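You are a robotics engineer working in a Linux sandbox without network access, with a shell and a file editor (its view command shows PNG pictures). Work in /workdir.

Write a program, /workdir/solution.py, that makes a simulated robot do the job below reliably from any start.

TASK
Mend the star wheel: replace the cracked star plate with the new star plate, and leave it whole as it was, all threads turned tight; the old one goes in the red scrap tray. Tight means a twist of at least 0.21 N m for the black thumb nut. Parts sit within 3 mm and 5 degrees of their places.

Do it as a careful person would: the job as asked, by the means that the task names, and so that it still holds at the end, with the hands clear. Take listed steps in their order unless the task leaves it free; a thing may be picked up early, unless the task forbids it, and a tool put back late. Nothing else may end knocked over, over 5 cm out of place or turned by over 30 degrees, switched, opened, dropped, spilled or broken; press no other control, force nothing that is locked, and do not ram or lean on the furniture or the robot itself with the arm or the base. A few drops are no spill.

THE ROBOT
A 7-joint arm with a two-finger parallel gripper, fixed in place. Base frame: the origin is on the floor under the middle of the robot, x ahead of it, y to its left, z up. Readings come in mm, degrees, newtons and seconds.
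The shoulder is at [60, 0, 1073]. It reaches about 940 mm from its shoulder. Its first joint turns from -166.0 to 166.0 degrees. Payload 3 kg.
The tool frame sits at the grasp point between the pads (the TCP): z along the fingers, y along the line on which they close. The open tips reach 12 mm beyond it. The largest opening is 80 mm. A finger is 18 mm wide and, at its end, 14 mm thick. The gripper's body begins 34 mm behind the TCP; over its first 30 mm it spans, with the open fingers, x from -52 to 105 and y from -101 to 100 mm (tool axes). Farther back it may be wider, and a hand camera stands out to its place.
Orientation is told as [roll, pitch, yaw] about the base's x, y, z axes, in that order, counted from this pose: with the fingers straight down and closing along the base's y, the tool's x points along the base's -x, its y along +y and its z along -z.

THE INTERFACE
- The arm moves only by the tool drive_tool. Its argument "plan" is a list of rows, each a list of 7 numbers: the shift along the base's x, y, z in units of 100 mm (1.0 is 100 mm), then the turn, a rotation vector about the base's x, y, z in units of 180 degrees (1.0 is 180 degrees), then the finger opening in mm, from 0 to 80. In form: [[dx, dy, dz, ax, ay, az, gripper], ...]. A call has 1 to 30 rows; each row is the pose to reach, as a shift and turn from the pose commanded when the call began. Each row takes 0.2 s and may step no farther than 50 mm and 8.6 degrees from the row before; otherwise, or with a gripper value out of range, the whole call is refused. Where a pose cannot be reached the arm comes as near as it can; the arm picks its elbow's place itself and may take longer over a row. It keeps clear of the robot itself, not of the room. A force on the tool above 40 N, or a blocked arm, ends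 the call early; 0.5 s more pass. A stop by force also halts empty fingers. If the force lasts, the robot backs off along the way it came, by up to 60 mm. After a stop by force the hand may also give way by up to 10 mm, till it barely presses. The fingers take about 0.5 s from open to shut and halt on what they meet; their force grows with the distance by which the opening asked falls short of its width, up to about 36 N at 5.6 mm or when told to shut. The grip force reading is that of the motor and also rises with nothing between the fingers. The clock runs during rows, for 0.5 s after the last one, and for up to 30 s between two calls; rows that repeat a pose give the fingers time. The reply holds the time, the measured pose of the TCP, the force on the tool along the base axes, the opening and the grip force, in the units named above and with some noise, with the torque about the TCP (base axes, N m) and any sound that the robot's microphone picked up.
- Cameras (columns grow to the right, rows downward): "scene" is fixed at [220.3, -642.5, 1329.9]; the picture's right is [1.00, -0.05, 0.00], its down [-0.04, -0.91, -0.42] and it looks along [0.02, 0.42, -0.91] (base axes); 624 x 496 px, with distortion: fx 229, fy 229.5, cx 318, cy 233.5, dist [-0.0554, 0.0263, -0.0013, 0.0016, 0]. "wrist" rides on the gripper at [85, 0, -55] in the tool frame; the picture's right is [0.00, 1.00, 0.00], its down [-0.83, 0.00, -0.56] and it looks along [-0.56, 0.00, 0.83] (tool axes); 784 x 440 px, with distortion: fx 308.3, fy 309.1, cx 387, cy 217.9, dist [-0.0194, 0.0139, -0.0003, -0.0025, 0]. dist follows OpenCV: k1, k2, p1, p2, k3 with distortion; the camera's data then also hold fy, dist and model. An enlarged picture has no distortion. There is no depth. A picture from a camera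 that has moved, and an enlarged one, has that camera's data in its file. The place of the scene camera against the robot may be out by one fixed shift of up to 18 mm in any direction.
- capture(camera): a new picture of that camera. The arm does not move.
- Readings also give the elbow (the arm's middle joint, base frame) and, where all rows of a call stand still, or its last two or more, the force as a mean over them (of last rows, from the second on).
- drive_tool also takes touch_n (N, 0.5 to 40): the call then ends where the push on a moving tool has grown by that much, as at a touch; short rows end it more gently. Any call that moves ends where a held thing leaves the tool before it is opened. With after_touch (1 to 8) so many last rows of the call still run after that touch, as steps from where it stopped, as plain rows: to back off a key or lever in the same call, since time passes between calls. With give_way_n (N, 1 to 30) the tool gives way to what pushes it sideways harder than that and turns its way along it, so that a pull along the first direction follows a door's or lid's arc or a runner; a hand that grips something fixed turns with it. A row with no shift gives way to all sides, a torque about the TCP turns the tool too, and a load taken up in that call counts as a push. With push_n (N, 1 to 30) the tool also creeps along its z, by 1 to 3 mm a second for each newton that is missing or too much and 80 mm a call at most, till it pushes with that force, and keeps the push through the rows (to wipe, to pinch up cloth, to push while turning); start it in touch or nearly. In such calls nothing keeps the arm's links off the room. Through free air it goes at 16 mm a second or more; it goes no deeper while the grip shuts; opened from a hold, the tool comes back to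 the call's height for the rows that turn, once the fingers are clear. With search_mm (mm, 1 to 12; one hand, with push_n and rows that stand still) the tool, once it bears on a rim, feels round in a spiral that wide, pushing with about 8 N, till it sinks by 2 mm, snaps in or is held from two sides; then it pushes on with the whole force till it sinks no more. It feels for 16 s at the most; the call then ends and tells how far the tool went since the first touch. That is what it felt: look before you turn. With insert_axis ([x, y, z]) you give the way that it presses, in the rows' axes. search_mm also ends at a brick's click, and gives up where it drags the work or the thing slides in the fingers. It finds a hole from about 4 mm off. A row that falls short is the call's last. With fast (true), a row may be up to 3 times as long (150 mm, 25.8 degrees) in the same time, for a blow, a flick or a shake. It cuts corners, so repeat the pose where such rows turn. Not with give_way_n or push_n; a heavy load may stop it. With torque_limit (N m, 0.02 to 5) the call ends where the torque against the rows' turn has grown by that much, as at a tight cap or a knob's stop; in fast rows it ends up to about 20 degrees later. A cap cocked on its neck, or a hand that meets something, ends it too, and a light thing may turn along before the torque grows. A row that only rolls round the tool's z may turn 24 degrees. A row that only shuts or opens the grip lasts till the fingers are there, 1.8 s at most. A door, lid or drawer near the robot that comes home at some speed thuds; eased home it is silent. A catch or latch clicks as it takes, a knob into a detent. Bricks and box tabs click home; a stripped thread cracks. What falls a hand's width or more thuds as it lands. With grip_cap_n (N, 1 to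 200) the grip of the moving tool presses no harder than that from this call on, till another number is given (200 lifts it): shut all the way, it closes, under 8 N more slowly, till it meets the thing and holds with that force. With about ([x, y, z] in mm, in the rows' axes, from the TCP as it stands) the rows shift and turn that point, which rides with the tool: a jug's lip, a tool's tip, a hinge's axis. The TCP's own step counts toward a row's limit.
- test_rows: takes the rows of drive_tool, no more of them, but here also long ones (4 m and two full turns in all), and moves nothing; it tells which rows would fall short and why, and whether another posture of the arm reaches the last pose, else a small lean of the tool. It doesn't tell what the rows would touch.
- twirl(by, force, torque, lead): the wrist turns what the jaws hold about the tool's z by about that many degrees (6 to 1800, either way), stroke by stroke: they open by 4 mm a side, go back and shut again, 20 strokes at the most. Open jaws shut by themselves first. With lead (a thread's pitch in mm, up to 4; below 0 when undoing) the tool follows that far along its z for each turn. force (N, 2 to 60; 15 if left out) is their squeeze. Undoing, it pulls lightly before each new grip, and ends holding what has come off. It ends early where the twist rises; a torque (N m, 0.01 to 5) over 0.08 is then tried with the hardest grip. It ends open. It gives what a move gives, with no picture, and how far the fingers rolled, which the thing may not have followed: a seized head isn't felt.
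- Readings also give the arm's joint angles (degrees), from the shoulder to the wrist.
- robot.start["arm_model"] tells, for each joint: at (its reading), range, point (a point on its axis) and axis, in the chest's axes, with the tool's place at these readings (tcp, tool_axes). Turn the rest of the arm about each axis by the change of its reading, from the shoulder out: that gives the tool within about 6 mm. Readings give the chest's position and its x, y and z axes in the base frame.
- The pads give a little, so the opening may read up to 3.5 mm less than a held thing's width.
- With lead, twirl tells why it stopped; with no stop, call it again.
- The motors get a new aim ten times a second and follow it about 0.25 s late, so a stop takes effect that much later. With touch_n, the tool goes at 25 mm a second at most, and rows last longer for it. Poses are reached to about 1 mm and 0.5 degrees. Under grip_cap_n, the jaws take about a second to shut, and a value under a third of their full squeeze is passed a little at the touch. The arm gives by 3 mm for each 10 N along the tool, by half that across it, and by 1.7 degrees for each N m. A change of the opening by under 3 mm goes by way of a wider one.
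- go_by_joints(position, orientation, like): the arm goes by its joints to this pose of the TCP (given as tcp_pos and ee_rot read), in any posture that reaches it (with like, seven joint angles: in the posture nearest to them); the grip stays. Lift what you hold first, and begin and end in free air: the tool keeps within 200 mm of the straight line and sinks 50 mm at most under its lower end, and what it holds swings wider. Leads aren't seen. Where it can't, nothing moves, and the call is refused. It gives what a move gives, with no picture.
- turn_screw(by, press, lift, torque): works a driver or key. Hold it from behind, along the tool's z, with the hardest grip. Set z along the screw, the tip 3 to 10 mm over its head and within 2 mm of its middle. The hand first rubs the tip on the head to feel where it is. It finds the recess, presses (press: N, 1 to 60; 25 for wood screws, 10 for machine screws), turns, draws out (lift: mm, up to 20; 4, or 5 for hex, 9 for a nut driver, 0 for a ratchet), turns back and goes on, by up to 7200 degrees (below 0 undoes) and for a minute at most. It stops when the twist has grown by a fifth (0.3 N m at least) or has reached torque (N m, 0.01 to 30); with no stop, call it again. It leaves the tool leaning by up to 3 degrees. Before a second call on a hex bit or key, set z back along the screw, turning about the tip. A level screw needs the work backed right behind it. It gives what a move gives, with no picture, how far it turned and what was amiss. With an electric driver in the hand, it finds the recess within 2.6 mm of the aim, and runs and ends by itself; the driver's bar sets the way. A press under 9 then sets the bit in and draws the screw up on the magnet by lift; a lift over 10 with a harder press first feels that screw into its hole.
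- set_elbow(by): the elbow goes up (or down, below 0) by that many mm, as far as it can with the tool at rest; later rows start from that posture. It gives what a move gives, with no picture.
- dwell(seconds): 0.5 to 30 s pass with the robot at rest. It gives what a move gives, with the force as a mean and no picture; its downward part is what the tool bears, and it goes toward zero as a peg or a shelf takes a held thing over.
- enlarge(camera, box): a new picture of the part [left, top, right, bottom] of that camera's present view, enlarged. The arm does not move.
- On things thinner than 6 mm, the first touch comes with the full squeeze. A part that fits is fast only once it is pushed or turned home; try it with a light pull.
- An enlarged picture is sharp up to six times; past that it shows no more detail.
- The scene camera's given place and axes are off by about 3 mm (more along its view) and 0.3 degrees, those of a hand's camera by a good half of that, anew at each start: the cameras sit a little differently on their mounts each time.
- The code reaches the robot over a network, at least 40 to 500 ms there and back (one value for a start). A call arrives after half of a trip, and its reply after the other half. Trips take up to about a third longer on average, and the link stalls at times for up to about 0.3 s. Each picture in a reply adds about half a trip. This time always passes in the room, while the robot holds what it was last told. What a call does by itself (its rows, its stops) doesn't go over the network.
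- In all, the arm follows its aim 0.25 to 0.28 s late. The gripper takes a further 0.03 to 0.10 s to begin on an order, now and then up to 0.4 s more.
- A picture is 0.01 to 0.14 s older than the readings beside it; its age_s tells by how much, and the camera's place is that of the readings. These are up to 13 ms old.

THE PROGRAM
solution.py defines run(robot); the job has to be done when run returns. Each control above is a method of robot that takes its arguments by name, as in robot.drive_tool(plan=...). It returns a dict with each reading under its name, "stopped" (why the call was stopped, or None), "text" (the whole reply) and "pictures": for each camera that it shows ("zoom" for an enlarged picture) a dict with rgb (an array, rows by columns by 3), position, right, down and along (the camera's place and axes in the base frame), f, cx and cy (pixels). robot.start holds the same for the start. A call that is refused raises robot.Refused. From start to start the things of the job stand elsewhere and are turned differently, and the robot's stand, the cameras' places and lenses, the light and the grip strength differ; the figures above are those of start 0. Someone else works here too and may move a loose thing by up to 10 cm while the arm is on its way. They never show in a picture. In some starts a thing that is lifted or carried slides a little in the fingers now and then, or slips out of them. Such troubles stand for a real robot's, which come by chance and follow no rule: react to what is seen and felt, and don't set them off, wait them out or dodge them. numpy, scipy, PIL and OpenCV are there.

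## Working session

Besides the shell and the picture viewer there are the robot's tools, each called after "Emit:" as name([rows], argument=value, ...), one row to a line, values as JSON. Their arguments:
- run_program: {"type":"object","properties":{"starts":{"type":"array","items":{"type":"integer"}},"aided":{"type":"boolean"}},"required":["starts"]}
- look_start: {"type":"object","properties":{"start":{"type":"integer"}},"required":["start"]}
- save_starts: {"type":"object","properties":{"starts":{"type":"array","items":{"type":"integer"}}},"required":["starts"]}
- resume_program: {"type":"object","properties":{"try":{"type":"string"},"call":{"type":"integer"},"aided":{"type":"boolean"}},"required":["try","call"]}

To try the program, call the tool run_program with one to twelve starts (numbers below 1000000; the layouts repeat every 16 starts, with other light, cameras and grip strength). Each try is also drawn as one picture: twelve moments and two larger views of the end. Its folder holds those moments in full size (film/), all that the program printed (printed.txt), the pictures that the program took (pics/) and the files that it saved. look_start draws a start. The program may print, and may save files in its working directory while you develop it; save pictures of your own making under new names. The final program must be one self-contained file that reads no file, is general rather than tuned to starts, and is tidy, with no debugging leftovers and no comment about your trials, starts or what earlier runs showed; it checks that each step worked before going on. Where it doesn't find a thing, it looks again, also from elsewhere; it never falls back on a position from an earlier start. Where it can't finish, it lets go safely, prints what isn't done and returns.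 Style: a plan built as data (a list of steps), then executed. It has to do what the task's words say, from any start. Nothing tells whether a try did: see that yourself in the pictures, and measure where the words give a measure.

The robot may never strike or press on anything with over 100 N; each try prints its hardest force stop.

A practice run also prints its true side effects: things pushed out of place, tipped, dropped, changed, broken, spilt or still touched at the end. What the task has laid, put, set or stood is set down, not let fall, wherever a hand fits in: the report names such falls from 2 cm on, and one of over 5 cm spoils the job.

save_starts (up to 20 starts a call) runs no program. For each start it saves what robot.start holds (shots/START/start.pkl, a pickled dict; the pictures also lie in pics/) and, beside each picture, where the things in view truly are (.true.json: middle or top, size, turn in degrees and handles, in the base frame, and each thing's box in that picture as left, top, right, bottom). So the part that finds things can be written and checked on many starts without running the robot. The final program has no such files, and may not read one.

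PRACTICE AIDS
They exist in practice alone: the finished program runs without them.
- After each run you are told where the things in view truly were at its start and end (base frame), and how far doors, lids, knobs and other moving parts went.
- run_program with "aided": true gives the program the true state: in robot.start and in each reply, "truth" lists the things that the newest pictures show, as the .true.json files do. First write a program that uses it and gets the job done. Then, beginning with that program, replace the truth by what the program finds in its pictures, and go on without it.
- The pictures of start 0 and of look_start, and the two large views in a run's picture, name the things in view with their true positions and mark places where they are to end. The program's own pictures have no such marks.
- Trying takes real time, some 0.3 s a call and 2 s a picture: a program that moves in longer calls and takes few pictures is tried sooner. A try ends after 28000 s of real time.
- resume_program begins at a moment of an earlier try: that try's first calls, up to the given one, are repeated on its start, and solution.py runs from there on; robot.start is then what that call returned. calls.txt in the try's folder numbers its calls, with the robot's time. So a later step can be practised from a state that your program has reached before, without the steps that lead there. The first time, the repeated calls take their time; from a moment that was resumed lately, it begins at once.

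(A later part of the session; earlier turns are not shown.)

```bash
cd /workdir; cat src/c_job.py
```

```text
# ---------------------------------------------------------------- the parts

PITCH = 1.25          # of the studs' thread
STUD_TIPS = 9.0       # heights over the white plate's top face, when it is in its place
BENCH = -96.0
TRAVEL = 70.0
OVERVIEW = 190.0
ALOFT = 290.0
TIGHT = 0.32          # N m; the task asks for 0.21 at least
TRIES = 6

# The hand's palm, body, back and camera in its own frame: the ends in x, the half width and the underside.
HAND_BLOCKS = [(-21, 21, 102, 34), (-35, 35, 102, 46), (0, 52, 20, 43), (-105, 0, 25, 43)]

# Points on what is fixed of the wheel: the tips of the studs and the rims of the flange and of the foot.
FIXTURE = np.vstack([centre + radius * heading(np.arange(0, 360, 10)) for centre, radius in
                     [*[(stud + STUD_TIPS * UP, 4) for stud in STUDS], (-60 * UP, 50), (-84 * UP, 85)]])


def is_dark(face, ground):
    return face.sum() < 0.6 * ground.sum()


def is_green(face, ground):
    return face[1] > max(face[0], face[2], 1.15 * (face[0] + face[2]) / 2)


def is_pale(face, ground):
    return not is_dark(face, ground) and not is_green(face, ground) and face.max() < 1.7 * face.min()


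@dataclass(frozen=True, eq=False)
class Kind:
    shape: object
    coloured: object  # tells from the colours of its face and of the ground round it whether it can be this
    share: float      # of its edges that a close picture has to show
    room: float       # radius of bare bench that it needs
    grips: tuple      # poses of the hand in the part's frame
    opening: float    # of the fingers, to reach over it
    width: float      # that the fingers read when they hold it
    lies: tuple = ()  # the ways (yaw, tilt) in which a turned part can come to rest

    @property
    def height(self):
        return self.shape.height

    @property
    def is_plate(self):
        return isinstance(self.shape, StarPlate)


def round_grips(depth):
    return tuple(level(-depth * UP, yaw) for yaw in range(0, 360, 30))


def tooth_grips(radius):
    """Across the neck of a tooth between two studs, with the finger tips just short of the lower face."""
    return tuple(level(radius * heading(a) + 2.5 * UP, a + 180) for a in (60, 180, 300))


NUT = Kind(THUMB_NUT, is_dark, 0.47, 30, round_grips(1.5), 44, 27,
           ((0, 0), (0, 180), *product(range(0, 360, 20), (47, 90))))
SPACER = Kind(TUBE, is_pale, 0.55, 30, round_grips(7), 36, 17.6, ((0, 0), *product(range(0, 180, 10), (90,))))
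WHITE = Kind(WHITE_PLATE, is_pale, 0.62, 100, tooth_grips(67.5), 57, 44)
GREEN = Kind(GREEN_PLATE, is_green, 0.62, 100, tooth_grips(67), 46, 34)


@dataclass(eq=False)
class Part:
    kind: Kind
    seat: Pose            # its place in the wheel, in the wheel's frame
    pose: Pose = None     # where it was last seen or put
    berth: object = None  # the spot that is kept for its foot while it is off the wheel
    astray: bool = False  # whether it is a turned part that may have fallen over, which one picture can't tell


def bill_of_parts():
    parts = {"white plate": Part(WHITE, Pose()), "cracked plate": Part(GREEN, Pose(-50 * UP)),
             "new plate": Part(GREEN, Pose(-50 * UP))}
    for number, stud in enumerate(STUDS, 1):
        parts[f"nut {number}"] = Part(NUT, Pose(stud + 16 * UP))
        parts[f"spacer {number}"] = Part(SPACER, Pose(stud - 10 * UP))
    return parts


def looks_like(view, kind, pose):
    """Whether that pose is fairly in view and has the part's colour."""
    shape = kind.shape
    ring = (shape.radius * 1.2 + 10) * heading(np.arange(0, 360, 10)) - kind.height * UP
    return (view.shows(view.project(pose.apply(shape.points))).mean() > 0.4
            and kind.coloured(view.colour(pose.apply(shape.face)), view.colour(pose.apply(ring))))


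def recognise(view, kind, guess):
    """The share of the part's edges that lie on edges near guess (0 if the colour is wrong), and its pose."""
    guesses = [guess, guess * level((0, 0, 0), 60)] if kind.is_plate else [guess]
    slack = [5, 5, 8, 5, 5, 3] if kind.is_plate else [4, 4, 0, 0, 0, 0]
    fits = [fit([view], kind.shape, start, slack, (6, 4, 3, 2, 2)) for start in guesses]
    pose, share, _ = max(fits, key=lambda found: found[1])
    return share * looks_like(view, kind, pose), pose


def sightings(views, kind, centres, count, least_share):
    """Poses in the boxes round those centres where the views agree on a turned part, the best first."""
    shape, found = kind.shape, []
    for guess in (guess for centre in centres for guess in sweep(views, shape, kind.lies, centre, count)):
        pose, share, _ = fit(views, shape, guess, [2, 2, 2, 0, 0, 5], (3, 2, 2))
        shown = np.concatenate([view.shows(view.project(pose.apply(shape.edges(pose.inv().apply(view.pose.p))[0])))
                                for view in views])
        if share > least_share and shown.mean() > 0.6:
            found.append(((share - 0.4) * shown.sum(), pose))
    return [pose for _, pose in sorted(found, key=lambda item: -item[0])]


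def rescue_grips(part):
    """Ways to take a turned part however it lies: poses of the hand, each with its span and its drawback."""
    shape, axis = part.kind.shape, part.pose.R.apply(UP)
    centre, points = middle(shape, part.pose), part.pose.apply(shape.points)
    for yaw in bearing(axis) + np.arange(0, 360, 30 if abs(axis[2]) > 0.9 else 90):
        length, span, _ = np.ptp(about_z(-yaw).apply(points), axis=0)
        leeway = 14 if length > 30 else 4
        for shift, lean in product((0, -leeway, leeway), (0, -15, 15, -30, 30)):
            z = max(points[:, 2].min() + 15.5 + abs(lean) / 15, points[:, 2].max() - 7)
            hand = Pose(at_height(centre + shift * heading(yaw), z), about_z(yaw) * about_y(lean))
            yield hand, span, 3 * (abs(lean) + abs(shift) + abs(span - part.kind.width))


def wheel_in(view, centre, reach, heights, step):
    """Poses that the view offers for the whole wheel: a white plate with three dark nuts on it."""
    for z in heights:
        for _, guess in match(view, WHITE_PLATE, Pose(at_height(centre, z)), reach, step, 2):
            pose, share, _ = fit([view], WHITE_PLATE, guess, [15, 15, 30, 0, 0, 5], (4, 3, 2, 2, 2))
            turns = [pose, pose * level((0, 0, 0), 60)]
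            face = view.colour(pose.apply(WHITE_PLATE.face))
            nuts = [np.max([view.colour(p.apply(THUMB_NUT.face + stud + 16 * UP)) for stud in STUDS], 0) for p in turns]
            darker = int(np.argmin(np.sum(nuts, 1)))
            if share > 0.55 and is_pale(face, face) and is_dark(nuts[darker], face):
                yield turns[darker]


def tray_in(view, centre, step=3.0):
    """The pose of the tray's rim (None without a large red patch), and the share of the tray that is in view.

    A spot counts as tray if the picture is red there both at the rim's height and at the floor's.
    """
    grid = centre + square_grid(400, step)
    pixels = view.project(np.stack([grid, grid - (TRAY_HEIGHT - TRAY_FLOOR) * UP]))
    colour, shown = view.sample(pixels), view.shows(pixels).all(0)
    red = shown & (colour[..., 0] > 1.4 * colour[..., 1:].max(-1)).all(0)
    votes, cells = (2 * red - shown).astype(np.float32), square_grid(1.45 * TRAY_HALF, step)

    def covered(points, pose):
        return np.abs(pose.inv().apply(points)[..., :2]).max(-1) < TRAY_HALF

    yaws = np.arange(0, 90, 2.0)
    scores = np.array([cv2.filter2D(votes, -1, covered(cells, level((0, 0, 0), yaw)).astype(np.float32),
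                                    borderType=cv2.BORDER_CONSTANT) for yaw in yaws])
    turn, row, column = np.unravel_index(scores.argmax(), scores.shape)
    pose = level(grid[row, column], yaws[turn])
    inside = covered(grid, pose)
    return (pose if red[inside].mean() > 0.25 else None), shown[inside].mean()


def bare_bench(view, centre, step=4.0):
    """A grid round centre at the bench's height, and how far each cell is from anything but bare bench."""
    grid = centre + square_grid(380, step)
    pixels = view.project(grid)
    shown = view.shows(pixels)
    image = cv2.GaussianBlur(np.log(view.sample(pixels) + 12), (0, 0), 0.8)
    slope = np.hypot(cv2.Sobel(image, cv2.CV_32F, 1, 0), cv2.Sobel(image, cv2.CV_32F, 0, 1)).max(2) / 8
    hue = image - image.mean(2, keepdims=True)
    near = shown & (np.abs(apart(grid, centre) - 140) < 20)
    plain = shown & (slope < 0.035) & (np.abs(hue - np.median(hue[near], 0)).max(2) < 0.06)
    count, patches = cv2.connectedComponents(plain.astype(np.uint8), connectivity=4)
    bench = patches == 1 + np.bincount(patches[near], minlength=count + 1)[1:].argmax()
    return grid, step * cv2.distanceTransform(np.pad(bench, 1).astype(np.uint8), cv2.DIST_L2, 5)[1:-1, 1:-1]


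# ---------------------------------------------------------------- the job

class Job:
    def __init__(self, robot):
        self.robot = robot
        self.arm = Arm(robot)
        self.parts = bill_of_parts()
        self.wheel = None     # the white plate's seat, with x along the stud that points away from the robot
        self.tray = None      # the middle of its rim
        self.held = None      # the part in the fingers
        self.in_hand = None   # its pose in the hand's frame
        self.missed = []      # poses of the hand that have given no hold since the last one

    def height(self, over_wheel):
        return self.wheel.p[2] + over_wheel

    def travel(self, hand):
        self.arm.travel(hand, self.height(TRAVEL))

    def within_reach(self, p):
        out = at_height(p - self.arm.shoulder, 0)
        return p + out * (np.clip(np.linalg.norm(out), 340, 765) / np.linalg.norm(out) - 1)

    # ------------------------------------------------------------ finding things

    def look(self, at, over_wheel=TRAVEL):
        """A picture with that point well in view."""
        z = self.height(over_wheel)
        back = 0.47 * (z + self.arm.mount.p[2] - at[2]) + self.arm.mount.p[0]
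        self.travel(level(self.within_reach(at_height(at, z) - back * heading(self.wheel.yaw)), self.wheel.yaw))
        return self.view()

    def view(self):
        if self.held is None:
            return self.arm.view()
        rim = self.held.kind.shape.radius * heading(np.arange(0, 360, 20))
        return self.arm.view(hidden=[self.in_hand.apply(np.vstack([rim, rim - self.held.kind.height * UP]))])

    def sightings_of_wheel(self):
        """Rough poses of the wheel, from both cameras, first as the arm stands and then with it swung aside."""
        arm = self.arm
        heights = sorted(range(580, 1100, 30), key=lambda z: abs(z - 820))
        for turn in (0, -35, 35, -70, 70):
            arm.travel(Pose(arm.shoulder, about_z(turn)) * Pose(-arm.shoulder) * arm.home, arm.home.p[2])
            for view in (View(self.robot.capture(camera="scene")["pictures"]["scene"]), arm.view()):
                yield from wheel_in(view, arm.shoulder + [250, 0, 0], 850, heights, 5.0)

    def places(self, last):
        """Spots that cover the bench, beginning where a thing was last."""
        spots = [self.wheel.apply([u, v, BENCH]) for u in (20, -150) for v in range(-420, 421, 210)]
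        centre = at_height((last or self.wheel).p, self.height(BENCH))
        return [centre] + sorted(spots, key=lambda spot: apart(spot, centre))

    def taken(self, part, pose):
        """Whether another part is known to be there."""
        offsets = [(other.kind, middle(other.kind.shape, other.pose) - middle(part.kind.shape, pose))
                   for other in self.parts.values() if other is not part and other.pose]
        return any(abs(off[2]) < 30 and apart(off, 0) < (kind.shape.radius if kind is part.kind else 9)
                   for kind, off in offsets)

    def shortlist(self, part, poses):
        """The first few of the poses that are distinct and not those of other parts."""
        shape, found = part.kind.shape, []
        for pose in poses:
            if not self.taken(part, pose) and all(apart(middle(shape, pose), middle(shape, f)) > 10 for f in found):
                found.append(pose)
        return found[:3]

    @staticmethod
    def confirm(view, part, guess):
        """The part's pose, if the view shows it close to guess."""
        share, pose = recognise(view, part.kind, guess)
        return pose if share > part.kind.share else None

    def plates_in(self, view, part, planes, reach):
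        """Poses in or near those planes where the view seems to show the plate, the best first."""
        kind = part.kind
        matches = [item for plane in planes for item in match(view, kind.shape, plane, reach, 5.0, 2)]
        guesses = (guess for _, guess in sorted(matches, key=lambda item: -item[0]) if looks_like(view, kind, guess))
        found = sorted((recognise(view, kind, guess) for guess in islice(guesses, 30)), key=lambda item: -item[0])
        return self.shortlist(part, [pose for share, pose in found if share > kind.share - 0.08])

    def examine(self, part, at, close):
        """Poses round that point where three pictures, close or from high up, agree on the turned part."""
        at, side = at_height(at, self.height(-50)), heading(self.wheel.yaw + 90)
        height = TRAVEL + 60 * (apart(at, self.wheel.p) < 90) if close else OVERVIEW
        views = [self.look(at + shift * side, height) for shift in (-90, 0, 90)]
        floor = at_height(at, self.height(BENCH) + 2 + BOX[2] / 2)
        centres = list(floor + square_grid(0 if close else 160, BOX[0]).reshape(-1, 3))
        centres += [centre + BOX[2] * UP for centre in centres if apart(centre, self.wheel.p) < 130]
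        count, least_share = (30, 0.72) if close else (4, 0.6)
        return self.shortlist(part, sightings(views, part.kind, centres, count, least_share))

    def spot(self, part, guess):
        """Look closely at guess. Tells whether the part is about there, and notes its pose."""
        pose = None
        if not part.astray:
            view = self.look(guess.p)
            pose = self.confirm(view, part, guess)
        if pose is None and part.kind.is_plate:
            pose = next((self.confirm(view, part, near) for near in self.plates_in(view, part, [guess], 40)), None)
        elif pose is None:
            pose = next(iter(self.examine(part, middle(part.kind.shape, guess), close=True)), None)
            part.astray = pose is None or pose.tilt > 20
        part.pose = pose or part.pose
        return pose is not None

    def guesses(self, part):
        """Poses that the part may have, from looks round its last place and over the whole bench."""
        places = self.places(part.pose)
        if not part.kind.is_plate:
            for place in places:
                yield from self.examine(part, place, close=False)
            return
        flat, leaning = (0,), (0, 15, 30, 45)
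        looks = [(places[0], 200, leaning)] if part.pose else []
        looks += [(place, 330, flat) for place in places] + [(place, 170, leaning) for place in places]
        for place, reach, tilts in looks:
< truncated lines 299-441 >
...ns = ([3, 2, 3, 2, 8, 3], range(-12, 41, 4)) if kind.is_plate else ([2, 0.5, 2, 0, 0, 0], [0])

        def fitted(slide, lean):
            return fit([view], kind.shape, Pose(slide * UP, about_y(lean)) * self.in_hand, slack, (5, 3, 2, 2))[:2]

        pose, share = fitted(0, 0)
        if share < 0.7:
            pose, share = max((fitted(*shift) for shift in product(range(-10, 7, 2), leans)), key=lambda f: f[1])
        if share > kind.share - 0.1:
            self.in_hand = pose
        return self.in_hand is pose

    def line_up(self, place, turn, height):
        """Hold the part that high over the place, by a fresh look at it. Gives the hand's pose at the place."""
        self.arm.settle(self.hand_for(place, turn).raised(height + 5))
        if not self.regard():
            raise Trouble("it sits oddly in the fingers")
        hand = self.hand_for(place, turn)
        self.arm.settle(hand.raised(height))
        return hand

    def carry(self, place, turn):
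        """Bring the held part high over the place."""
        hand = self.hand_for(place, turn)
        self.travel(hand.raised(self.height(TRAVEL) - hand.p[2]))
        self.regard()

    def touch_down(self, hand, leeway=3):
        """Lower the held part till it rests, which should be with the hand in that pose."""
        arm = self.arm
        for _ in range(3):
            if arm.pose.p[2] > hand.p[2] + 6 and not arm.feel(hand.raised(5), 3, touch=6):
                continue
            if arm.feel(hand.raised(-2 - leeway), 0.8, touch=3):
                raise Trouble("nothing bears it where it should rest")
            if arm.pose.p[2] < hand.p[2] + 2:
                return
        if arm.pose.p[2] > hand.p[2] + leeway:
            raise Trouble(f"it rests {arm.pose.p[2] - hand.p[2]:.1f} mm too high")

    def let_go(self, opening):
        arm = self.arm
        if self.held:
            self.held.pose, self.held = arm.pose * self.in_hand, None
        arm.grip(opening)
        arm.feel(arm.pose.backed(25), 5, touch=10)
        arm.rise(self.height(TRAVEL))

    def set_down(self, place):
        """Lower the held part from high over the place, and leave it there."""
        part = self.held
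        self.travel(self.hand_for(place, 30).raised(40))
        self.regard()
        hand = self.hand_for(place, 30)
        self.arm.settle(hand.raised(15))
        self.touch_down(hand, leeway=9)
        self.let_go(part.kind.opening)
        part.pose = level(at_height(part.pose.p, place.p[2]), part.pose.yaw)
        self.check(part, place, 12)

    def park(self, part):
        """Set the held part down at its berth. A berth that it can't be lowered onto is given up."""
        if part.berth is None:
            self.plan_berth(part)
        place = level(part.berth + part.kind.height * UP, self.wheel.yaw)
        self.carry(place, 30)
        try:
            self.set_down(place)
        except Trouble:
            if self.held and self.arm.holding:
                part.berth = None
            raise

    def put_in_tray(self, part):
        for _ in range(3):
            place = level(self.tray.p + (TRAY_FLOOR + part.kind.height - TRAY_HEIGHT) * UP, self.wheel.yaw)
            self.carry(place, 30)
            seen, _ = tray_in(self.view(), self.tray.p)
            if seen is None:
                break
            if apart(seen.p, self.tray.p) < 8:
                return self.set_down(place)
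            self.tray = seen
        raise Trouble("the tray is no longer there")

    def put_on_studs(self, part):
        """Thread the held part onto the studs, feeling round if it meets their tips, and lower it to its seat."""
        arm, kind = self.arm, part.kind
        seat, turn = self.wheel * part.seat, kind.shape.period
        slide = self.height(STUD_TIPS) + kind.height - seat.p[2]
        if self.clearance(self.hand_for(seat, turn), part) < -2:
            raise Trouble("this grip leaves the hand no room at the wheel")
        self.carry(seat, turn)
        for offset in [np.zeros(3), *1.3 * heading(np.arange(0, 360, 60)), *2.6 * heading(np.arange(0, 360, 30))]:
            hand = self.line_up(Pose(seat.p + offset, seat.R), turn, slide + 3)
            if arm.feel(hand.raised(slide - 6), 1.0, touch=4):
                break
        else:
            raise Trouble("it does not go onto the studs")
        self.touch_down(Pose(at_height(arm.pose.p, hand.p[2]), arm.pose.R))
        self.let_go(kind.opening)
        part.pose = seat
        self.check(part, seat, 3)
        part.pose = seat

    def start_thread(self, nut):
        """Stand the held nut on its stud."""
        seat = self.wheel * nut.seat
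        slide = self.height(STUD_TIPS) + NUT.height - seat.p[2]
        self.carry(seat, 30)
        self.touch_down(self.line_up(seat, 30, slide + 3).raised(slide - 2))

    def run_down(self, nut):
        """Twirl the nut between the fingers down its stud till the twist rises."""
        arm = self.arm
        self.held, nut.pose = None, self.wheel * nut.seat
        for _ in range(4):
            arm.twirl(1800, force=20, torque=TIGHT)
            if arm.stopped:
                break
        is_tight = "twist" in arm.stopped
        self.let_go(NUT.opening)
        if not is_tight:
            raise Trouble("it does not run down")
        self.check(nut, self.wheel * nut.seat, 2.2)

    def put_down(self):
        """Set down what the hand holds, right below, and get clear."""
        arm = self.arm
        if self.held and arm.holding:
            arm.feel(Pose(at_height(arm.pose.p, self.height(BENCH)), arm.pose.R), 3, touch=4)
        if self.held:
            self.held.astray = not self.held.kind.is_plate
        self.let_go(max(arm.width + 8, 44))

    def recover(self):
        """Get the hand clear, with its part if it still holds it well."""
        arm = self.arm
        if self.held and arm.holding and not self.held.astray:
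            arm.feel(arm.pose.raised(max(0.0, self.height(TRAVEL) - arm.pose.p[2])), 4, touch=15)
        else:
            self.put_down()
        arm.unwind(self.height(ALOFT))

    # ------------------------------------------------------------ standing up what has fallen

    def open_spot(self, part):
        """A spot in easy reach, either side of the wheel, with bare bench round it and room for a leaning hand."""
        obstacles, spots = KDTree(self.obstacles(part)[:, :2]), []
        for side in (-1, 1):
            place = self.wheel.apply([-180, 280 * side, BENCH])
            grid, free = bare_bench(self.look(place, OVERVIEW), place)
            room = np.minimum(2 * free, obstacles.query(grid[..., :2])[0])
            room[abs(apart(grid, self.arm.shoulder) - 540) > 130] = 0
            spots.append((room.max(), grid.reshape(-1, 3)[room.argmax()]))
        return max(spots, key=lambda spot: spot[0])[1]

    def seize(self, part, hand, span, lift):
        """Take a fallen part with the hand in that pose, and draw it back."""
        arm = self.arm
        if self.clearance(hand, part, span + 14) < -3:
            raise Trouble("the hand can't get at it")
        self.missed.append(hand)
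        arm.opening, part.astray = span + 14, True
        self.travel(hand.backed(100))
        self.close_in(hand)
        arm.grip(0, give_way_n=3.0)
        self.take_hold(part, span)
        if not arm.feel(arm.pose.backed(lift), 4, touch=10):
            raise Trouble("it catches on something")

    def lay_down(self, part):
        """Lower the held part to the bench as it hangs, and leave it to settle."""
        arm = self.arm
        lowest = (arm.pose * self.in_hand).apply(part.kind.shape.points)[:, 2].min()
        self.touch_down(arm.pose.raised(self.height(BENCH) - lowest), leeway=9)
        self.let_go(arm.width + 20)

    def shift(self, part, spot, turn, yaw):
        """Lay the part at the spot, turned back by turn; if its turn doesn't matter, with the hand at that yaw."""
        hand, span, _ = min(rescue_grips(part), key=lambda g: self.awkwardness(g[0], part, g[1] + 14) + g[2])
        centre = middle(part.kind.shape, part.pose)
        self.seize(part, hand, span, 100)
        self.travel(level(spot + 55 * UP, yaw - hand.yaw if turn is None else -turn) * Pose(-centre) * hand)
        self.lay_down(part)

    def tip(self, part, spot, yaw):
        """Take the lying part with the hand leaning one way, and set it down with the hand leaning the other."""
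        arm, kind, tilt = self.arm, part.kind, part.pose.tilt
        part.pose = lying(kind.shape, middle(kind.shape, part.pose), yaw, tilt)
        point = at_height(part.pose.apply(kind.grips[0].p), self.height(BENCH) + 17.5)
        self.seize(part, Pose(point, about_z(yaw) * about_y(-30)), kind.width, 45)
        goal = Pose(at_height(spot, arm.pose.p[2]), about_z(yaw) * about_y(min(tilt - 30, 52)))
        if not (arm.line(goal, 10) and arm.is_at(goal, 6, 4)):
            raise Trouble("the hand did not get to its place")
        self.lay_down(part)
        arm.unwind(self.height(ALOFT))

    def rescue(self, part):
        """Bring a turned part that has fallen over, or into a corner, to an open spot and stand it up there."""
        spot = None
        for _ in range(8):
            tilt = part.pose.tilt
            if tilt < 20 and (self.is_on_studs(part) or self.clearance(self.best_grip(part), part) > 0):
                return
            spot = self.open_spot(part) if spot is None else spot
            yaw = bearing(spot - self.arm.shoulder) + 90    # the wrist can lean farthest sideways
            turn = wrap(bearing(part.pose.R.apply(-UP)) - yaw, 180 if part.kind is SPACER else 360)
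            turn = turn if 20 < tilt < 160 else None
            if tilt > 20 and apart(middle(part.kind.shape, part.pose), spot) < 40 and abs(turn or 0) < 25:
                self.tip(part, spot, yaw + (turn or 0))
            else:
                self.shift(part, spot, turn, yaw)
            self.find(part)
        raise Trouble("it does not stay upright")

    # ------------------------------------------------------------ the steps

    def survey(self):
        """Find the wheel, and measure it and the hand camera's mount from several sides."""
        arm = self.arm
        for rough in self.sightings_of_wheel():
            outward = bearing(rough.p - arm.shoulder)
            self.wheel = level(rough.p, outward)
            view = self.look(rough.p, OVERVIEW)
            close = next(wheel_in(view, rough.p, 100, rough.p[2] + np.array([0, 20, -20, 40, -40]), 3.0), None)
            if close:
                break
        else:
            raise Trouble("the wheel is nowhere to be seen")
        self.wheel = level(close.p, outward + wrap(close.yaw - outward, 120))
        views = [view]
        for place, yaw, pitch in CALIBRATION:
            self.travel(self.wheel * Pose(place, about_z(yaw) * about_y(pitch)))
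            views.append(arm.view())
        mount = arm.mount
        for reaches in ((12, 8, 5, 3), (3, 2, 2)):
            self.wheel, share, mount = fit(views, WHITE_PLATE, self.wheel, [5, 5, 5, 0, 0, 3], reaches, mount)
        if share < 0.55:
            raise Trouble("the views of the wheel do not agree")
        arm.mount = mount
        for name, part in self.parts.items():
            if name != "new plate":
                part.pose = self.wheel * part.seat

    def locate_tray(self):
        for place in self.places(self.tray):
            for _ in range(3):
                pose, in_view = tray_in(self.look(place, OVERVIEW), place + TRAY_HEIGHT * UP)
                if pose is None:
                    break
                if in_view > 0.9 and apart(pose.p, place) < 100:
                    self.tray = pose
                    return
                place = pose.p - TRAY_HEIGHT * UP
        raise Trouble("the tray is nowhere to be seen")

    def locate(self, name):
        """Find a loose part; the spot where it lies is kept for it."""
        part = self.parts[name]
        self.find(part)
        part.berth = part.pose.p - part.kind.height * UP

    def lay_aside(self, name):
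        part = self.parts[name]
        if not self.held:
            if self.is_on_studs(part):
                self.plan_berth(part)
            self.pick(part)
        self.park(part)

    def scrap(self, name):
        part = self.parts[name]
        self.locate_tray()
        if not self.held:
            self.pick(part)
        self.put_in_tray(part)

    def mount(self, name):
        """Put the part in its place in the wheel. After a failed try it is first set down for a fresh grip."""
        part = self.parts[name]
        if self.held:
            self.park(part)
        self.pick(part)
        if part.kind is NUT:
            self.start_thread(part)
            self.run_down(part)
        else:
            self.put_on_studs(part)

    def tighten(self, name):
        """Turn the nut on in small steps till the wrist reads the twist."""
        arm, nut = self.arm, self.parts[name]
        self.reach_over(nut)
        arm.grip(0)
        for _ in range(25):
            arm.line(arm.pose * level((0, 0, 0), -1.5), 1)
            if arm.torque[2] > TIGHT:
                print(f"{name} is tight: {arm.torque[2]:.2f} N m")
                return self.let_go(NUT.opening)
        self.run_down(nut)
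        raise Trouble("it was still loose")

    def stand_clear(self):
        self.look(self.wheel.apply([-60, 0, 0]), OVERVIEW)

    def do(self, step, *names):
        """Carry out a step of the plan, with further tries after a trouble. Tells whether it is done."""
        for attempt in range(TRIES):
            try:
                if attempt and self.wheel:
                    self.recover()
                step(self, *names)
                return True
            except (Trouble, self.robot.Refused) as trouble:
                print(f"{words(step, *names)}: {trouble}")
        return False


def words(step, *names):
    return " ".join([step.__name__.replace("_", " "), *names])


# Poses of the hand in the wheel's frame (place, yaw, pitch) from which the camera is calibrated.
CALIBRATION = [((0, 0, 110), 180, 0), ((0, 0, 110), 90, 0), ((-40, 0, 135), 0, -25), ((-20, 70, 110), 0, 0),
               ((0, 0, 75), 0, 0)]

NUTS = ["nut 1", "nut 2", "nut 3"]
SPACERS = ["spacer 1", "spacer 2", "spacer 3"]
PLAN = [
    (Job.survey,),
    (Job.locate_tray,),
    (Job.locate, "new plate"),
    *[(Job.lay_aside, name) for name in NUTS + ["white plate"] + SPACERS],
    (Job.scrap, "cracked plate"),
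    *[(Job.mount, name) for name in ["new plate"] + SPACERS + ["white plate"] + NUTS],
    *[(Job.tighten, name) for name in NUTS],
    (Job.stand_clear,),
]


def run(robot):
    job = Job(robot)
    for number, step in enumerate(PLAN):
        if not job.do(*step):
            if job.wheel:
                job.do(Job.put_down)
            print("Not done:", "; ".join(words(*left) for left in PLAN[number:]))
            return
    print("The wheel is mended.")
```

```bash
cd /workdir; sed -n 295,445p src/c_job.py
```

```text
        flat, leaning = (0,), (0, 15, 30, 45)
        looks = [(places[0], 200, leaning)] if part.pose else []
        looks += [(place, 330, flat) for place in places] + [(place, 170, leaning) for place in places]
        for place, reach, tilts in looks:
            planes = [Pose(place + z * UP, Rot.from_rotvec(tilt * heading(way), degrees=True))
                      for tilt in tilts for way in np.linspace(0, 360, tilt // 3 + 1, endpoint=False)
                      for z in range(10 - 2 * tilt, 125 + 2 * tilt, 20)]
            yield from self.plates_in(self.look(place, OVERVIEW), part, planes, reach)

    def find(self, part):
        """Look where the part should be, and failing that search for it."""
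        if not (part.pose and self.spot(part, part.pose) or any(self.spot(part, g) for g in self.guesses(part))):
            raise Trouble("it is nowhere to be seen")

    def check(self, part, place, tolerance):
        """See that the part has stayed in that place."""
        if (not self.spot(part, part.pose) or part.pose.tilt > 3
                or np.linalg.norm(part.pose.p - place.p) > tolerance):
            raise Trouble("it is not where it was put")

    def choose_berth(self, part, seen):
        """Keep a bare spot of the bench for the part, close to the wheel and on the robot's side of it."""
        grid, free = seen
        for other in self.parts.values():
            if other is not part and other.berth is not None:
                free = np.minimum(free, apart(grid, other.berth) - other.kind.room)
        out = apart(grid, self.arm.shoulder)
        from_wheel = apart(grid, self.wheel.p)
        cost = from_wheel + 20 * np.maximum(0, part.kind.room + 8 - free)
        usable = (out > 330) & (out < 730) & (from_wheel > 150) & (self.wheel.inv().apply(grid)[..., 0] < -60)
        cost[~usable | (free < part.kind.room - 10)] = np.inf
        if not np.isfinite(cost.min()):
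            raise Trouble("the bench has no room for it")
        part.berth = grid[np.unravel_index(cost.argmin(), cost.shape)]

    def plan_berth(self, part):
        """Look over the bench for a spot for the part; the white plate has first choice."""
        view = self.look(self.wheel.apply([-110, 0, BENCH]), OVERVIEW)
        seen = bare_bench(view, at_height(self.wheel.p, self.height(BENCH)))
        white = self.parts["white plate"]
        if white.berth is None and part is not white:
            self.choose_berth(white, seen)
        self.choose_berth(part, seen)

    # ------------------------------------------------------------ handling things

    def is_on_studs(self, part):
        off = self.wheel.inv().apply(part.pose.p) - part.seat.p
        return apart(off, 0) < 8 and off[2] > -5

    def obstacles(self, part):
        """Points on the tops of all the things but that part."""
        others = [other.pose.apply(points) for other in self.parts.values() if other is not part and other.pose
                  for points in (other.kind.shape.points, other.kind.shape.face)]
        return np.vstack([*others, self.tray.apply(TRAY_RIM), self.wheel.apply(FIXTURE)])

    def clearance(self, hand, part, opening=None):
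        """How far the open hand in that pose stays from the things round the part."""
        x, y, z = hand.inv().apply(self.obstacles(part)).T
        out, taper = abs(y) - (opening or part.kind.opening) / 2, np.clip(z / 40, 0, 1)
        gaps = [np.max([abs(x) - 9 - 4 * taper, -out, out - 14 - 15 * taper, 4 * (-12 - z)], 0).min()]
        for front, back, side, under in HAND_BLOCKS:
            corners = hand.apply(list(product((front, back), (-side, side), (under,))))
            gaps.append(np.max([front - x, x - back, abs(y) - side, under - z], 0).min())
            gaps.append(corners[:, 2].min() - self.height(BENCH))
        return min(gaps)

    def awkwardness(self, hand, part, opening=None):
        """Low for a pose of the hand that is clear of things, in easy reach, and faces away from the robot."""
        out = apart(hand.p, self.arm.shoulder)
        missed = sum(apart(hand.p, m.p) < 5 and abs(wrap(hand.yaw - m.yaw)) < 15 for m in self.missed)
        return (abs(wrap(hand.yaw - self.wheel.yaw)) + 30 * max(0, 8 - self.clearance(hand, part, opening))
                + 10 * max(0, out - 770, 320 - out) + 150 * missed)

    def best_grip(self, part):
        """A plate's teeth in line with the studs are a last resort: held by one, it can't go down the studs."""
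        options = [(part.pose * grip, 0) for grip in part.kind.grips]
        if part.kind.is_plate:
            options += [(part.pose * level((0, 0, 0), 60) * grip, 200) for grip in part.kind.grips]
        return min(options, key=lambda option: self.awkwardness(option[0], part) + option[1])[0]

    def hand_for(self, place, turn):
        """The hand's pose that brings the held part to that place, turned by any multiple of turn."""
        hands = [place * level((0, 0, 0), yaw) * self.in_hand.inv() for yaw in range(0, 360, turn)]
        return min(hands, key=lambda hand: self.awkwardness(hand, self.held))

    def close_in(self, hand):
        """Feel the last of the way to that pose, round a part."""
        self.arm.settle(hand.backed(18))
        self.arm.feel(hand, 2.5)
        if not self.arm.is_at(hand, 3.5, 4):
            raise Trouble("the fingers did not get round it")

    def reach_over(self, part):
        """Find the part and bring the open fingers round it."""
        kind = part.kind
        self.find(part)
        if not kind.is_plate:
            self.rescue(part)
            axis = self.wheel.apply(part.seat.p) if self.is_on_studs(part) else part.pose.p
            part.pose = level(at_height(axis, part.pose.p[2]), self.wheel.yaw)
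        hand = self.best_grip(part)
        self.missed.append(hand)
        self.arm.opening = float(kind.opening)
        self.travel(hand.backed(40))
        seen = self.confirm(self.view(), part, part.pose)
        if seen is None or apart(seen.p, part.pose.p) > 6:
            raise Trouble("it is no longer there")
        self.close_in(hand)

    def take_hold(self, part, width):
        arm = self.arm
        if abs(arm.width - width) > 3.5:
            raise Trouble(f"the fingers shut to {arm.width:.1f} mm")
        arm.least_width = width - 6
        self.held, self.in_hand, self.missed = part, arm.pose.inv() * part.pose, []
        if not part.kind.is_plate and not part.astray:
            self.in_hand = Pose(self.in_hand.p * [1, 0, 1])

    def unscrew(self, nut):
        for _ in range(5):
            self.arm.twirl(-1800, force=30, torque=1.0)
            if self.arm.opening == 0:
                nut.pose = self.arm.pose.raised(1.5)
                return
        raise Trouble("it does not come off")

    def pick(self, part):
        """Take the part and lift it clear; near the studs it is felt up till it is over their tips."""
        arm, kind = self.arm, part.kind
        self.reach_over(part)
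        if kind is NUT and self.is_on_studs(part):
            self.unscrew(part)
        else:
            arm.grip(0, give_way_n=3.0)
        self.take_hold(part, kind.width)
        near_studs = apart(part.pose.p, self.wheel.p) < kind.shape.radius + 45
        lift = self.height(STUD_TIPS) + kind.height - part.pose.p[2] if near_studs else 0
        if not arm.feel(arm.pose.raised(max(lift, 0) + 12), 4, touch=10):
            raise Trouble("it catches on something")
        arm.rise(self.height(TRAVEL))
        self.regard()

    def regard(self):
        """See how the held part sits in the fingers; it may have slid. Tells whether the picture shows it."""
        view, kind = self.arm.view(hand=Pose()), self.held.kind
        slack, leans = ([3, 2, 3, 2, 8, 3], range(-12, 41, 4)) if kind.is_plate else ([2, 0.5, 2, 0, 0, 0], [0])

        def fitted(slide, lean):
            return fit([view], kind.shape, Pose(slide * UP, about_y(lean)) * self.in_hand, slack, (5, 3, 2, 2))[:2]
```

```bash
cd /workdir; cat src/b_arm.py; cat src/z_dev.py; cat tmp/fumble3.py
```

```text
# ---------------------------------------------------------------- the arm

class Trouble(Exception):
    """Something went amiss that another try may mend."""


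class Arm:
    """Moves the hand. The hand's pose has its origin at the TCP; unturned, the fingers point down."""

    def __init__(self, robot):
        self.robot = robot
        self.note(robot.start)
        self.home = self.pose
        self.opening = min(80.0, self.width)
        self.mount = self.pose.inv() * View.given_pose(robot.start["pictures"]["wrist"])
        self.shoulder = robot.start["chest position"] + np.array(robot.start["arm_model"]["point"][1])
        self.least_width = 0.0    # under which the fingers have lost what they held

    @property
    def holding(self):
        return self.width > self.least_width > 0

    def note(self, reply):
        self.pose = Pose(reply["tcp_pos"], Rot.from_euler("xyz", reply["ee_rot"], degrees=True))
        self.width = reply["gripper_width"]
        self.joints = reply["joint angles"]
        self.torque = np.array(reply["wrist_torque"])
        self.stopped = reply["stopped"] or ""

    def follow(self, poses, **options):
        """Go through the poses, one a row. Tells whether nothing stopped the hand."""
        for first in range(0, len(poses), 20):
            turn_back = self.pose.R.inv()
            rows = [[*(pose.p - self.pose.p) / 100, *(pose.R * turn_back).as_rotvec() / np.pi, self.opening]
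                    for pose in poses[first:first + 20]]
            self.note(self.robot.drive_tool(plan=np.array(rows).tolist(), **options))
            if self.width < self.least_width or "left the tool" in self.stopped:
                raise Trouble("it slipped out of the fingers")
            if self.stopped:
                return False
        return True

    def line(self, goal, pace, **options):
        """Go straight to goal, pace mm a row."""
        way = np.r_[goal.p - self.pose.p, (goal.R * self.pose.R.inv()).as_rotvec(degrees=True)]
        rows = int(max(np.linalg.norm(way[:3]) / pace, np.linalg.norm(way[3:]) / 6)) + 1
        return self.follow([self.pose.nudged(way * k / rows) for k in range(1, rows + 1)], **options)

    def feel(self, goal, pace, touch=5.0):
        """Go straight to goal, yielding sideways. Tells whether the hand got there untouched."""
        return self.line(goal, pace, give_way_n=1.5, touch_n=touch)

    def is_at(self, goal, mm, degrees):
        turn = np.degrees((goal.R * self.pose.R.inv()).magnitude())
        return np.linalg.norm(self.pose.p - goal.p) < mm and turn < degrees

    def settle(self, goal):
        """Come to rest very close to goal, in free air."""
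        for _ in range(4):
            if not self.line(goal, 8, give_way_n=5.0, touch_n=8.0):
                raise Trouble("the hand met something")
            if apart(self.pose.p, goal.p) < 0.4 and self.is_at(goal, 1.5, 0.5):
                return
        if not self.is_at(goal, 2.5, 2):
            raise Trouble("the hand did not get to its place")

    def swing(self, goal):
        """Go to goal on an arc round the shoulder, turning the way that leaves the wrist more room."""
        ends = [(bearing(h.p - self.shoulder), apart(h.p, self.shoulder), h.p[2], h.yaw,
                 *(about_z(-h.yaw) * h.R).as_rotvec(degrees=True)) for h in (self.pose, goal)]
        start, way = np.array(ends[0]), np.subtract(ends[1], ends[0])
        way[0] = wrap(way[0])
        way[3] = min(wrap(way[3]) + np.array([0, -360, 360]),
                     key=lambda turn: max(abs(self.joints[6] + way[0] - turn + 45), 145) + abs(turn) / 100)
        length = np.linalg.norm([np.radians(way[0]) * max(ends[0][1], ends[1][1]), way[1], way[2]])
        rows = int(max(length / 35, (abs(way[3]) + np.linalg.norm(way[4:])) / 8)) + 1
        poses = []
        for k in range(1, rows + 1):
            angle, radius, z, yaw, *lean = start + way * k / rows
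            poses.append(Pose(at_height(self.shoulder + radius * heading(angle), z),
                              about_z(yaw) * Rot.from_rotvec(lean, degrees=True)))
        return self.follow(poses)

    def rise(self, height):
        if self.pose.p[2] < height - 4:
            self.line(self.pose.raised(height - self.pose.p[2]), 20)

    def unwind(self, height):
        """If the upper arm or the forearm has rolled far, take up a plain posture at that height."""
        if abs(self.joints[2]) > 25 or abs(self.joints[4]) > 60:
            self.rise(height)
            out = float(bearing(self.pose.p - self.shoulder))
            place = at_height(self.shoulder + 520 * heading(out), height).tolist()
            with suppress(self.robot.Refused):
                self.note(self.robot.go_by_joints(position=place, orientation=[0, 0, out],
                                                  like=[out, 0, 0, 120, 0, 60, 0]))

    def travel(self, goal, height):
        """Go up to at least that height, higher with a leaning hand, across, and down to goal."""
        height += 2.5 * max(0.0, self.pose.tilt - 3, goal.tilt - 3)
        self.rise(height)
        above = goal.raised(max(0.0, height - goal.p[2]))
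        if not any(self.swing(above) and self.is_at(above, 6, 4) for _ in range(2)):
            raise Trouble("the hand did not get to its place")
        if goal.p[2] < height - 1 and not self.line(goal, 20):
            raise Trouble("the hand met something")

    def grip(self, opening, **options):
        self.opening, self.least_width = min(80.0, float(opening)), 0.0
        self.follow([self.pose] * 3, **options)

    def twirl(self, by, force, torque):
        self.least_width = 0.0
        self.note(self.robot.twirl(by=by, force=force, torque=torque, lead=float(np.sign(by)) * PITCH))
        self.opening = 0.0 if "still held" in self.stopped else min(80.0, self.width)

    def fingers(self):
        """The corners of the pads and of the shanks, in the hand's frame."""
        pad = [(x, y, z) for x in (-10, 10) for y in (-1, 15.5) for z in (-13, 9)]
        shank = [(x, y, 3) for x in (-10.5, 10.5) for y in (8, 17)] + [(x, y, 40) for x in (-13, 13) for y in (4, 29)]
        return [(np.array(piece) + [0, self.width / 2, 0]) * [1, side, 1] for piece in (pad, shank) for side in (-1, 1)]

    def view(self, hand=None, hidden=()):
        """A picture from the wrist, in the base frame, or in that frame in which the hand has the given pose."""
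        if hand is None:
            self.note(self.robot.dwell(seconds=0.5))    # the hand creeps on a little after a move
            hand = self.pose
        picture = self.robot.capture(camera="wrist")["pictures"]["wrist"]
        return View(picture, hand, self.mount, [hand.apply(corners) for corners in [*self.fingers(), *hidden]])


# ======================= development only
import time as _time, traceback as _tb
np.set_printoptions(suppress=True, linewidth=200)
_S = dict(t=0, truth=[], n=0, job=None, last=None)
def _w(p):
    j = _S['job']
    if j is None or j.wheel is None: return f"{p.p.round(1)} yaw {p.yaw:.1f}"
    q = j.wheel.inv() * p
    return f"{q.p.round(1)} r{q.R.as_rotvec(degrees=True).round(1)}"
def _h(p): return f"{p.p.round(1)} r{p.R.as_rotvec(degrees=True).round(1)}"
_print = print
def _file(*a):
    with open('log.txt', 'a') as f: _print(*a, file=f)
def print(*a): _file('PRINT', *a); _print(*a)
def _log(*a): _file(f"  [{_S['n']} {_S['t']:.0f}s]", *a)
def _truth(key=''):
    j = _S['job']; out = []
    if j.wheel is None: return ''
    for t in _S['truth']:
        if key in t['name'] and 'centre' in t:
            c = np.array(t['centre']) + [0, 0, t['size'][2] / 2]
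            out.append(f"{t['name'].split()[-1] if 'plate' not in t['name'] else t['name'].split()[0]}{j.wheel.inv().apply(c).round(0).astype(int).tolist()}" + (f"tilt{t['tilt']}" if t['tilt'] else ''))
    return ' '.join(out)
class _R:
    def __init__(s, r): s.r = r; s.start = r.start; s.Refused = r.Refused
    def __getattr__(s, k):
        f = getattr(s.r, k)
        def g(**kw):
            r = f(**kw); _S['n'] += 1; _S['t'] = r.get('t', _S['t'])
            if 'truth' in r and k in ('capture',): _S['truth'] = r['truth']
            snd = [l for l in r['text'].split('\n') if l.startswith(('sound', 'heard', 'short', 'row', 'note'))]
            if k == 'twirl' or r.get('stopped') or snd:
                P = Pose(r['tcp_pos'], Rot.from_euler('xyz', r['ee_rot'], degrees=True))
                _log(k, 'at', _w(P), 'F', r['wrist_force'], 'T', r['wrist_torque'], 'w', r['gripper_width'], r.get('fingers rolled', ''), (r['stopped'] or '').replace('the force on the tool changed by as much as was asked','TOUCH').split('; the commanded')[0][:120], snd or '')
            return r
        return g
def _wrap(cls, name, after):
    f = getattr(cls, name)
    def g(self, *a, **k):
        r = f(self, *a, **k); after(self, r, *a); return r
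    g.__name__ = name; setattr(cls, name, g)
def _name(j, p): return next(n for n, q in j.parts.items() if q is p)
_rec = recognise
def recognise(view, kind, guess):
    r = _rec(view, kind, guess); _S['last'] = r; return r
_fit = fit
def fit(views, shape, *a, **k):
    r = _fit(views, shape, *a, **k); _S.setdefault('fits', []).append(r[1]); return r
_conf = Job.confirm
def _confirm(j, v, p, g):
    r = _conf(v, p, g)
    _log('confirm', _name(j, p), 'OK' if r else 'NO', f"{_S['last'][0]:.2f}", _w(_S['last'][1]), 'off', (_S['last'][1].p - g.p).round(1), '| true', _truth(_name(j, p).split()[0]))
    return r
Job.confirm = _confirm
_tray = tray_in
def tray_in(v, c):
    r = _tray(v, c); _log('tray', r[0] and _w(r[0]), f"in view {r[1]:.2f}", '| true', _truth('tray')); return r
_wrap(Job, 'plates_in', lambda j, r, v, p, *a: _log('candidates', _name(j, p), [_w(x) for x in r]))
_ex = Job.examine
def _examine(j, p, at, close):
    _S['fits'] = []; r = _ex(j, p, at, close); sh = p.kind.shape
    _log('examine', _name(j, p), 'close' if close else 'far', j.wheel.inv().apply(at).round(), f"top share {max(_S['fits']):.2f}",
         [(j.wheel.inv().apply(middle(sh, x)).round(1).tolist(), round(x.tilt), round(wrap(bearing(x.R.apply(-UP)) - j.wheel.yaw))) for x in r],
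         '| true', [(j.wheel.inv().apply(t['centre']).round(1).tolist(), t['tilt']) for t in _S['truth'] if _name(j, p).split()[0] in t['name']])
    return r
Job.examine = _examine
_wrap(Job, 'open_spot', lambda j, r, p: _log('spot', j.wheel.inv().apply(r).round()))
_sz = Job.seize
def _seize(j, p, hand, span, lift):
    _log('seize', _w(hand), 'tilt', round(hand.tilt), 'span', round(span), 'clear', round(j.clearance(hand, p, span + 14), 1)); _sz(j, p, hand, span, lift)
Job.seize = _seize
_uw = Arm.unwind
def _unwind(a, h):
    q = a.joints; _uw(a, h); _log('unwind', q, a.joints if a.joints is not q else 'not needed')
Arm.unwind = _unwind
_reg = Job.regard
def _regard(j):
    _S['fits'] = []; before = j.in_hand
    try: return _reg(j)
    finally: _log('regard', _h(j.in_hand), f"share {_S['fits'][0]:.2f}/{max(_S['fits']):.2f}", 'was', _h(before), 'w', j.arm.width)
Job.regard = _regard
_wrap(Job, 'choose_berth', lambda j, r, p, s: _log('berth', _name(j, p), j.wheel.inv().apply(p.berth).round()))
_wrap(Job, 'touch_down', lambda j, r, h, *a: _log('down: dz', round(j.arm.pose.p[2] - h.p[2], 1), 'part at', _w(j.arm.pose * j.in_hand)))
_wrap(Job, 'take_hold', lambda j, r, p, w: _log('hold', _name(j, p), 'w', j.arm.width, _h(j.in_hand)))
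_line = Arm.line
def _line2(a, goal, pace, **k):
    r = _line(a, goal, pace, **k)
    if pace == 1 and not k: _log('twist', round(a.pose.yaw, 1), a.torque[2])
    return r
Arm.line = _line2
_do = Job.do
def _do2(j, step, *names):
    _S['job'] = j; t0 = _time.process_time(); _file('==', step.__name__, *names)
    r = _do(j, step, *names)
    if step.__name__ == 'survey' and r: _log('wheel', _h(j.wheel), 'mount', _h(j.arm.mount), 'share', round(_S['fits'][-1], 2))
    _log('done; cpu', round(_time.process_time() - t0, 1), _truth())
    return r
Job.do = _do2
_run = run
def run(robot):
    try: _run(_R(robot))
    except Exception: _tb.print_exc(); print(_tb.format_exc())


# dev: plates fall on their carries; nuts and spacers fall over the wheel, off the studs
import random as _rnd
_follow = Arm.follow
def _follow2(a, poses, **k):
    j = _S['job']
    if j.held and a.least_width > 0 and len(poses) > 3 and not k and not j.held.astray:
        phase = str(j.parts["new plate"].pose.p[2] > j.height(-60) and j.held.kind is not GREEN)
        name = _name(j, j.held) + phase
        rng = _S.setdefault('rng', _rnd.Random(int(abs(a.mount.p[0] * 1e6))))
        plate = j.held.kind.is_plate
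        near = [i + 1 for i, p in enumerate(poses) if 20 < apart(p.p, j.wheel.p) < 75 and min(apart(p.p, j.wheel.apply(STUDS))) > 10]
        if name not in _S and (plate and rng.random() < 0.35 or not plate and near and rng.random() < 0.4):
            _S[name] = 1
            n = rng.randrange(1, len(poses) + 1) if plate else rng.choice(near)
            _follow(a, poses[:n])
            _log('FUMBLE', name, _w(a.pose * j.in_hand))
            keep = a.least_width; a.grip(j.held.kind.opening); a.grip(0); a.least_width = keep
            raise Trouble("(dropped on purpose)")
    return _follow(a, poses, **k)
Arm.follow = _follow2
```

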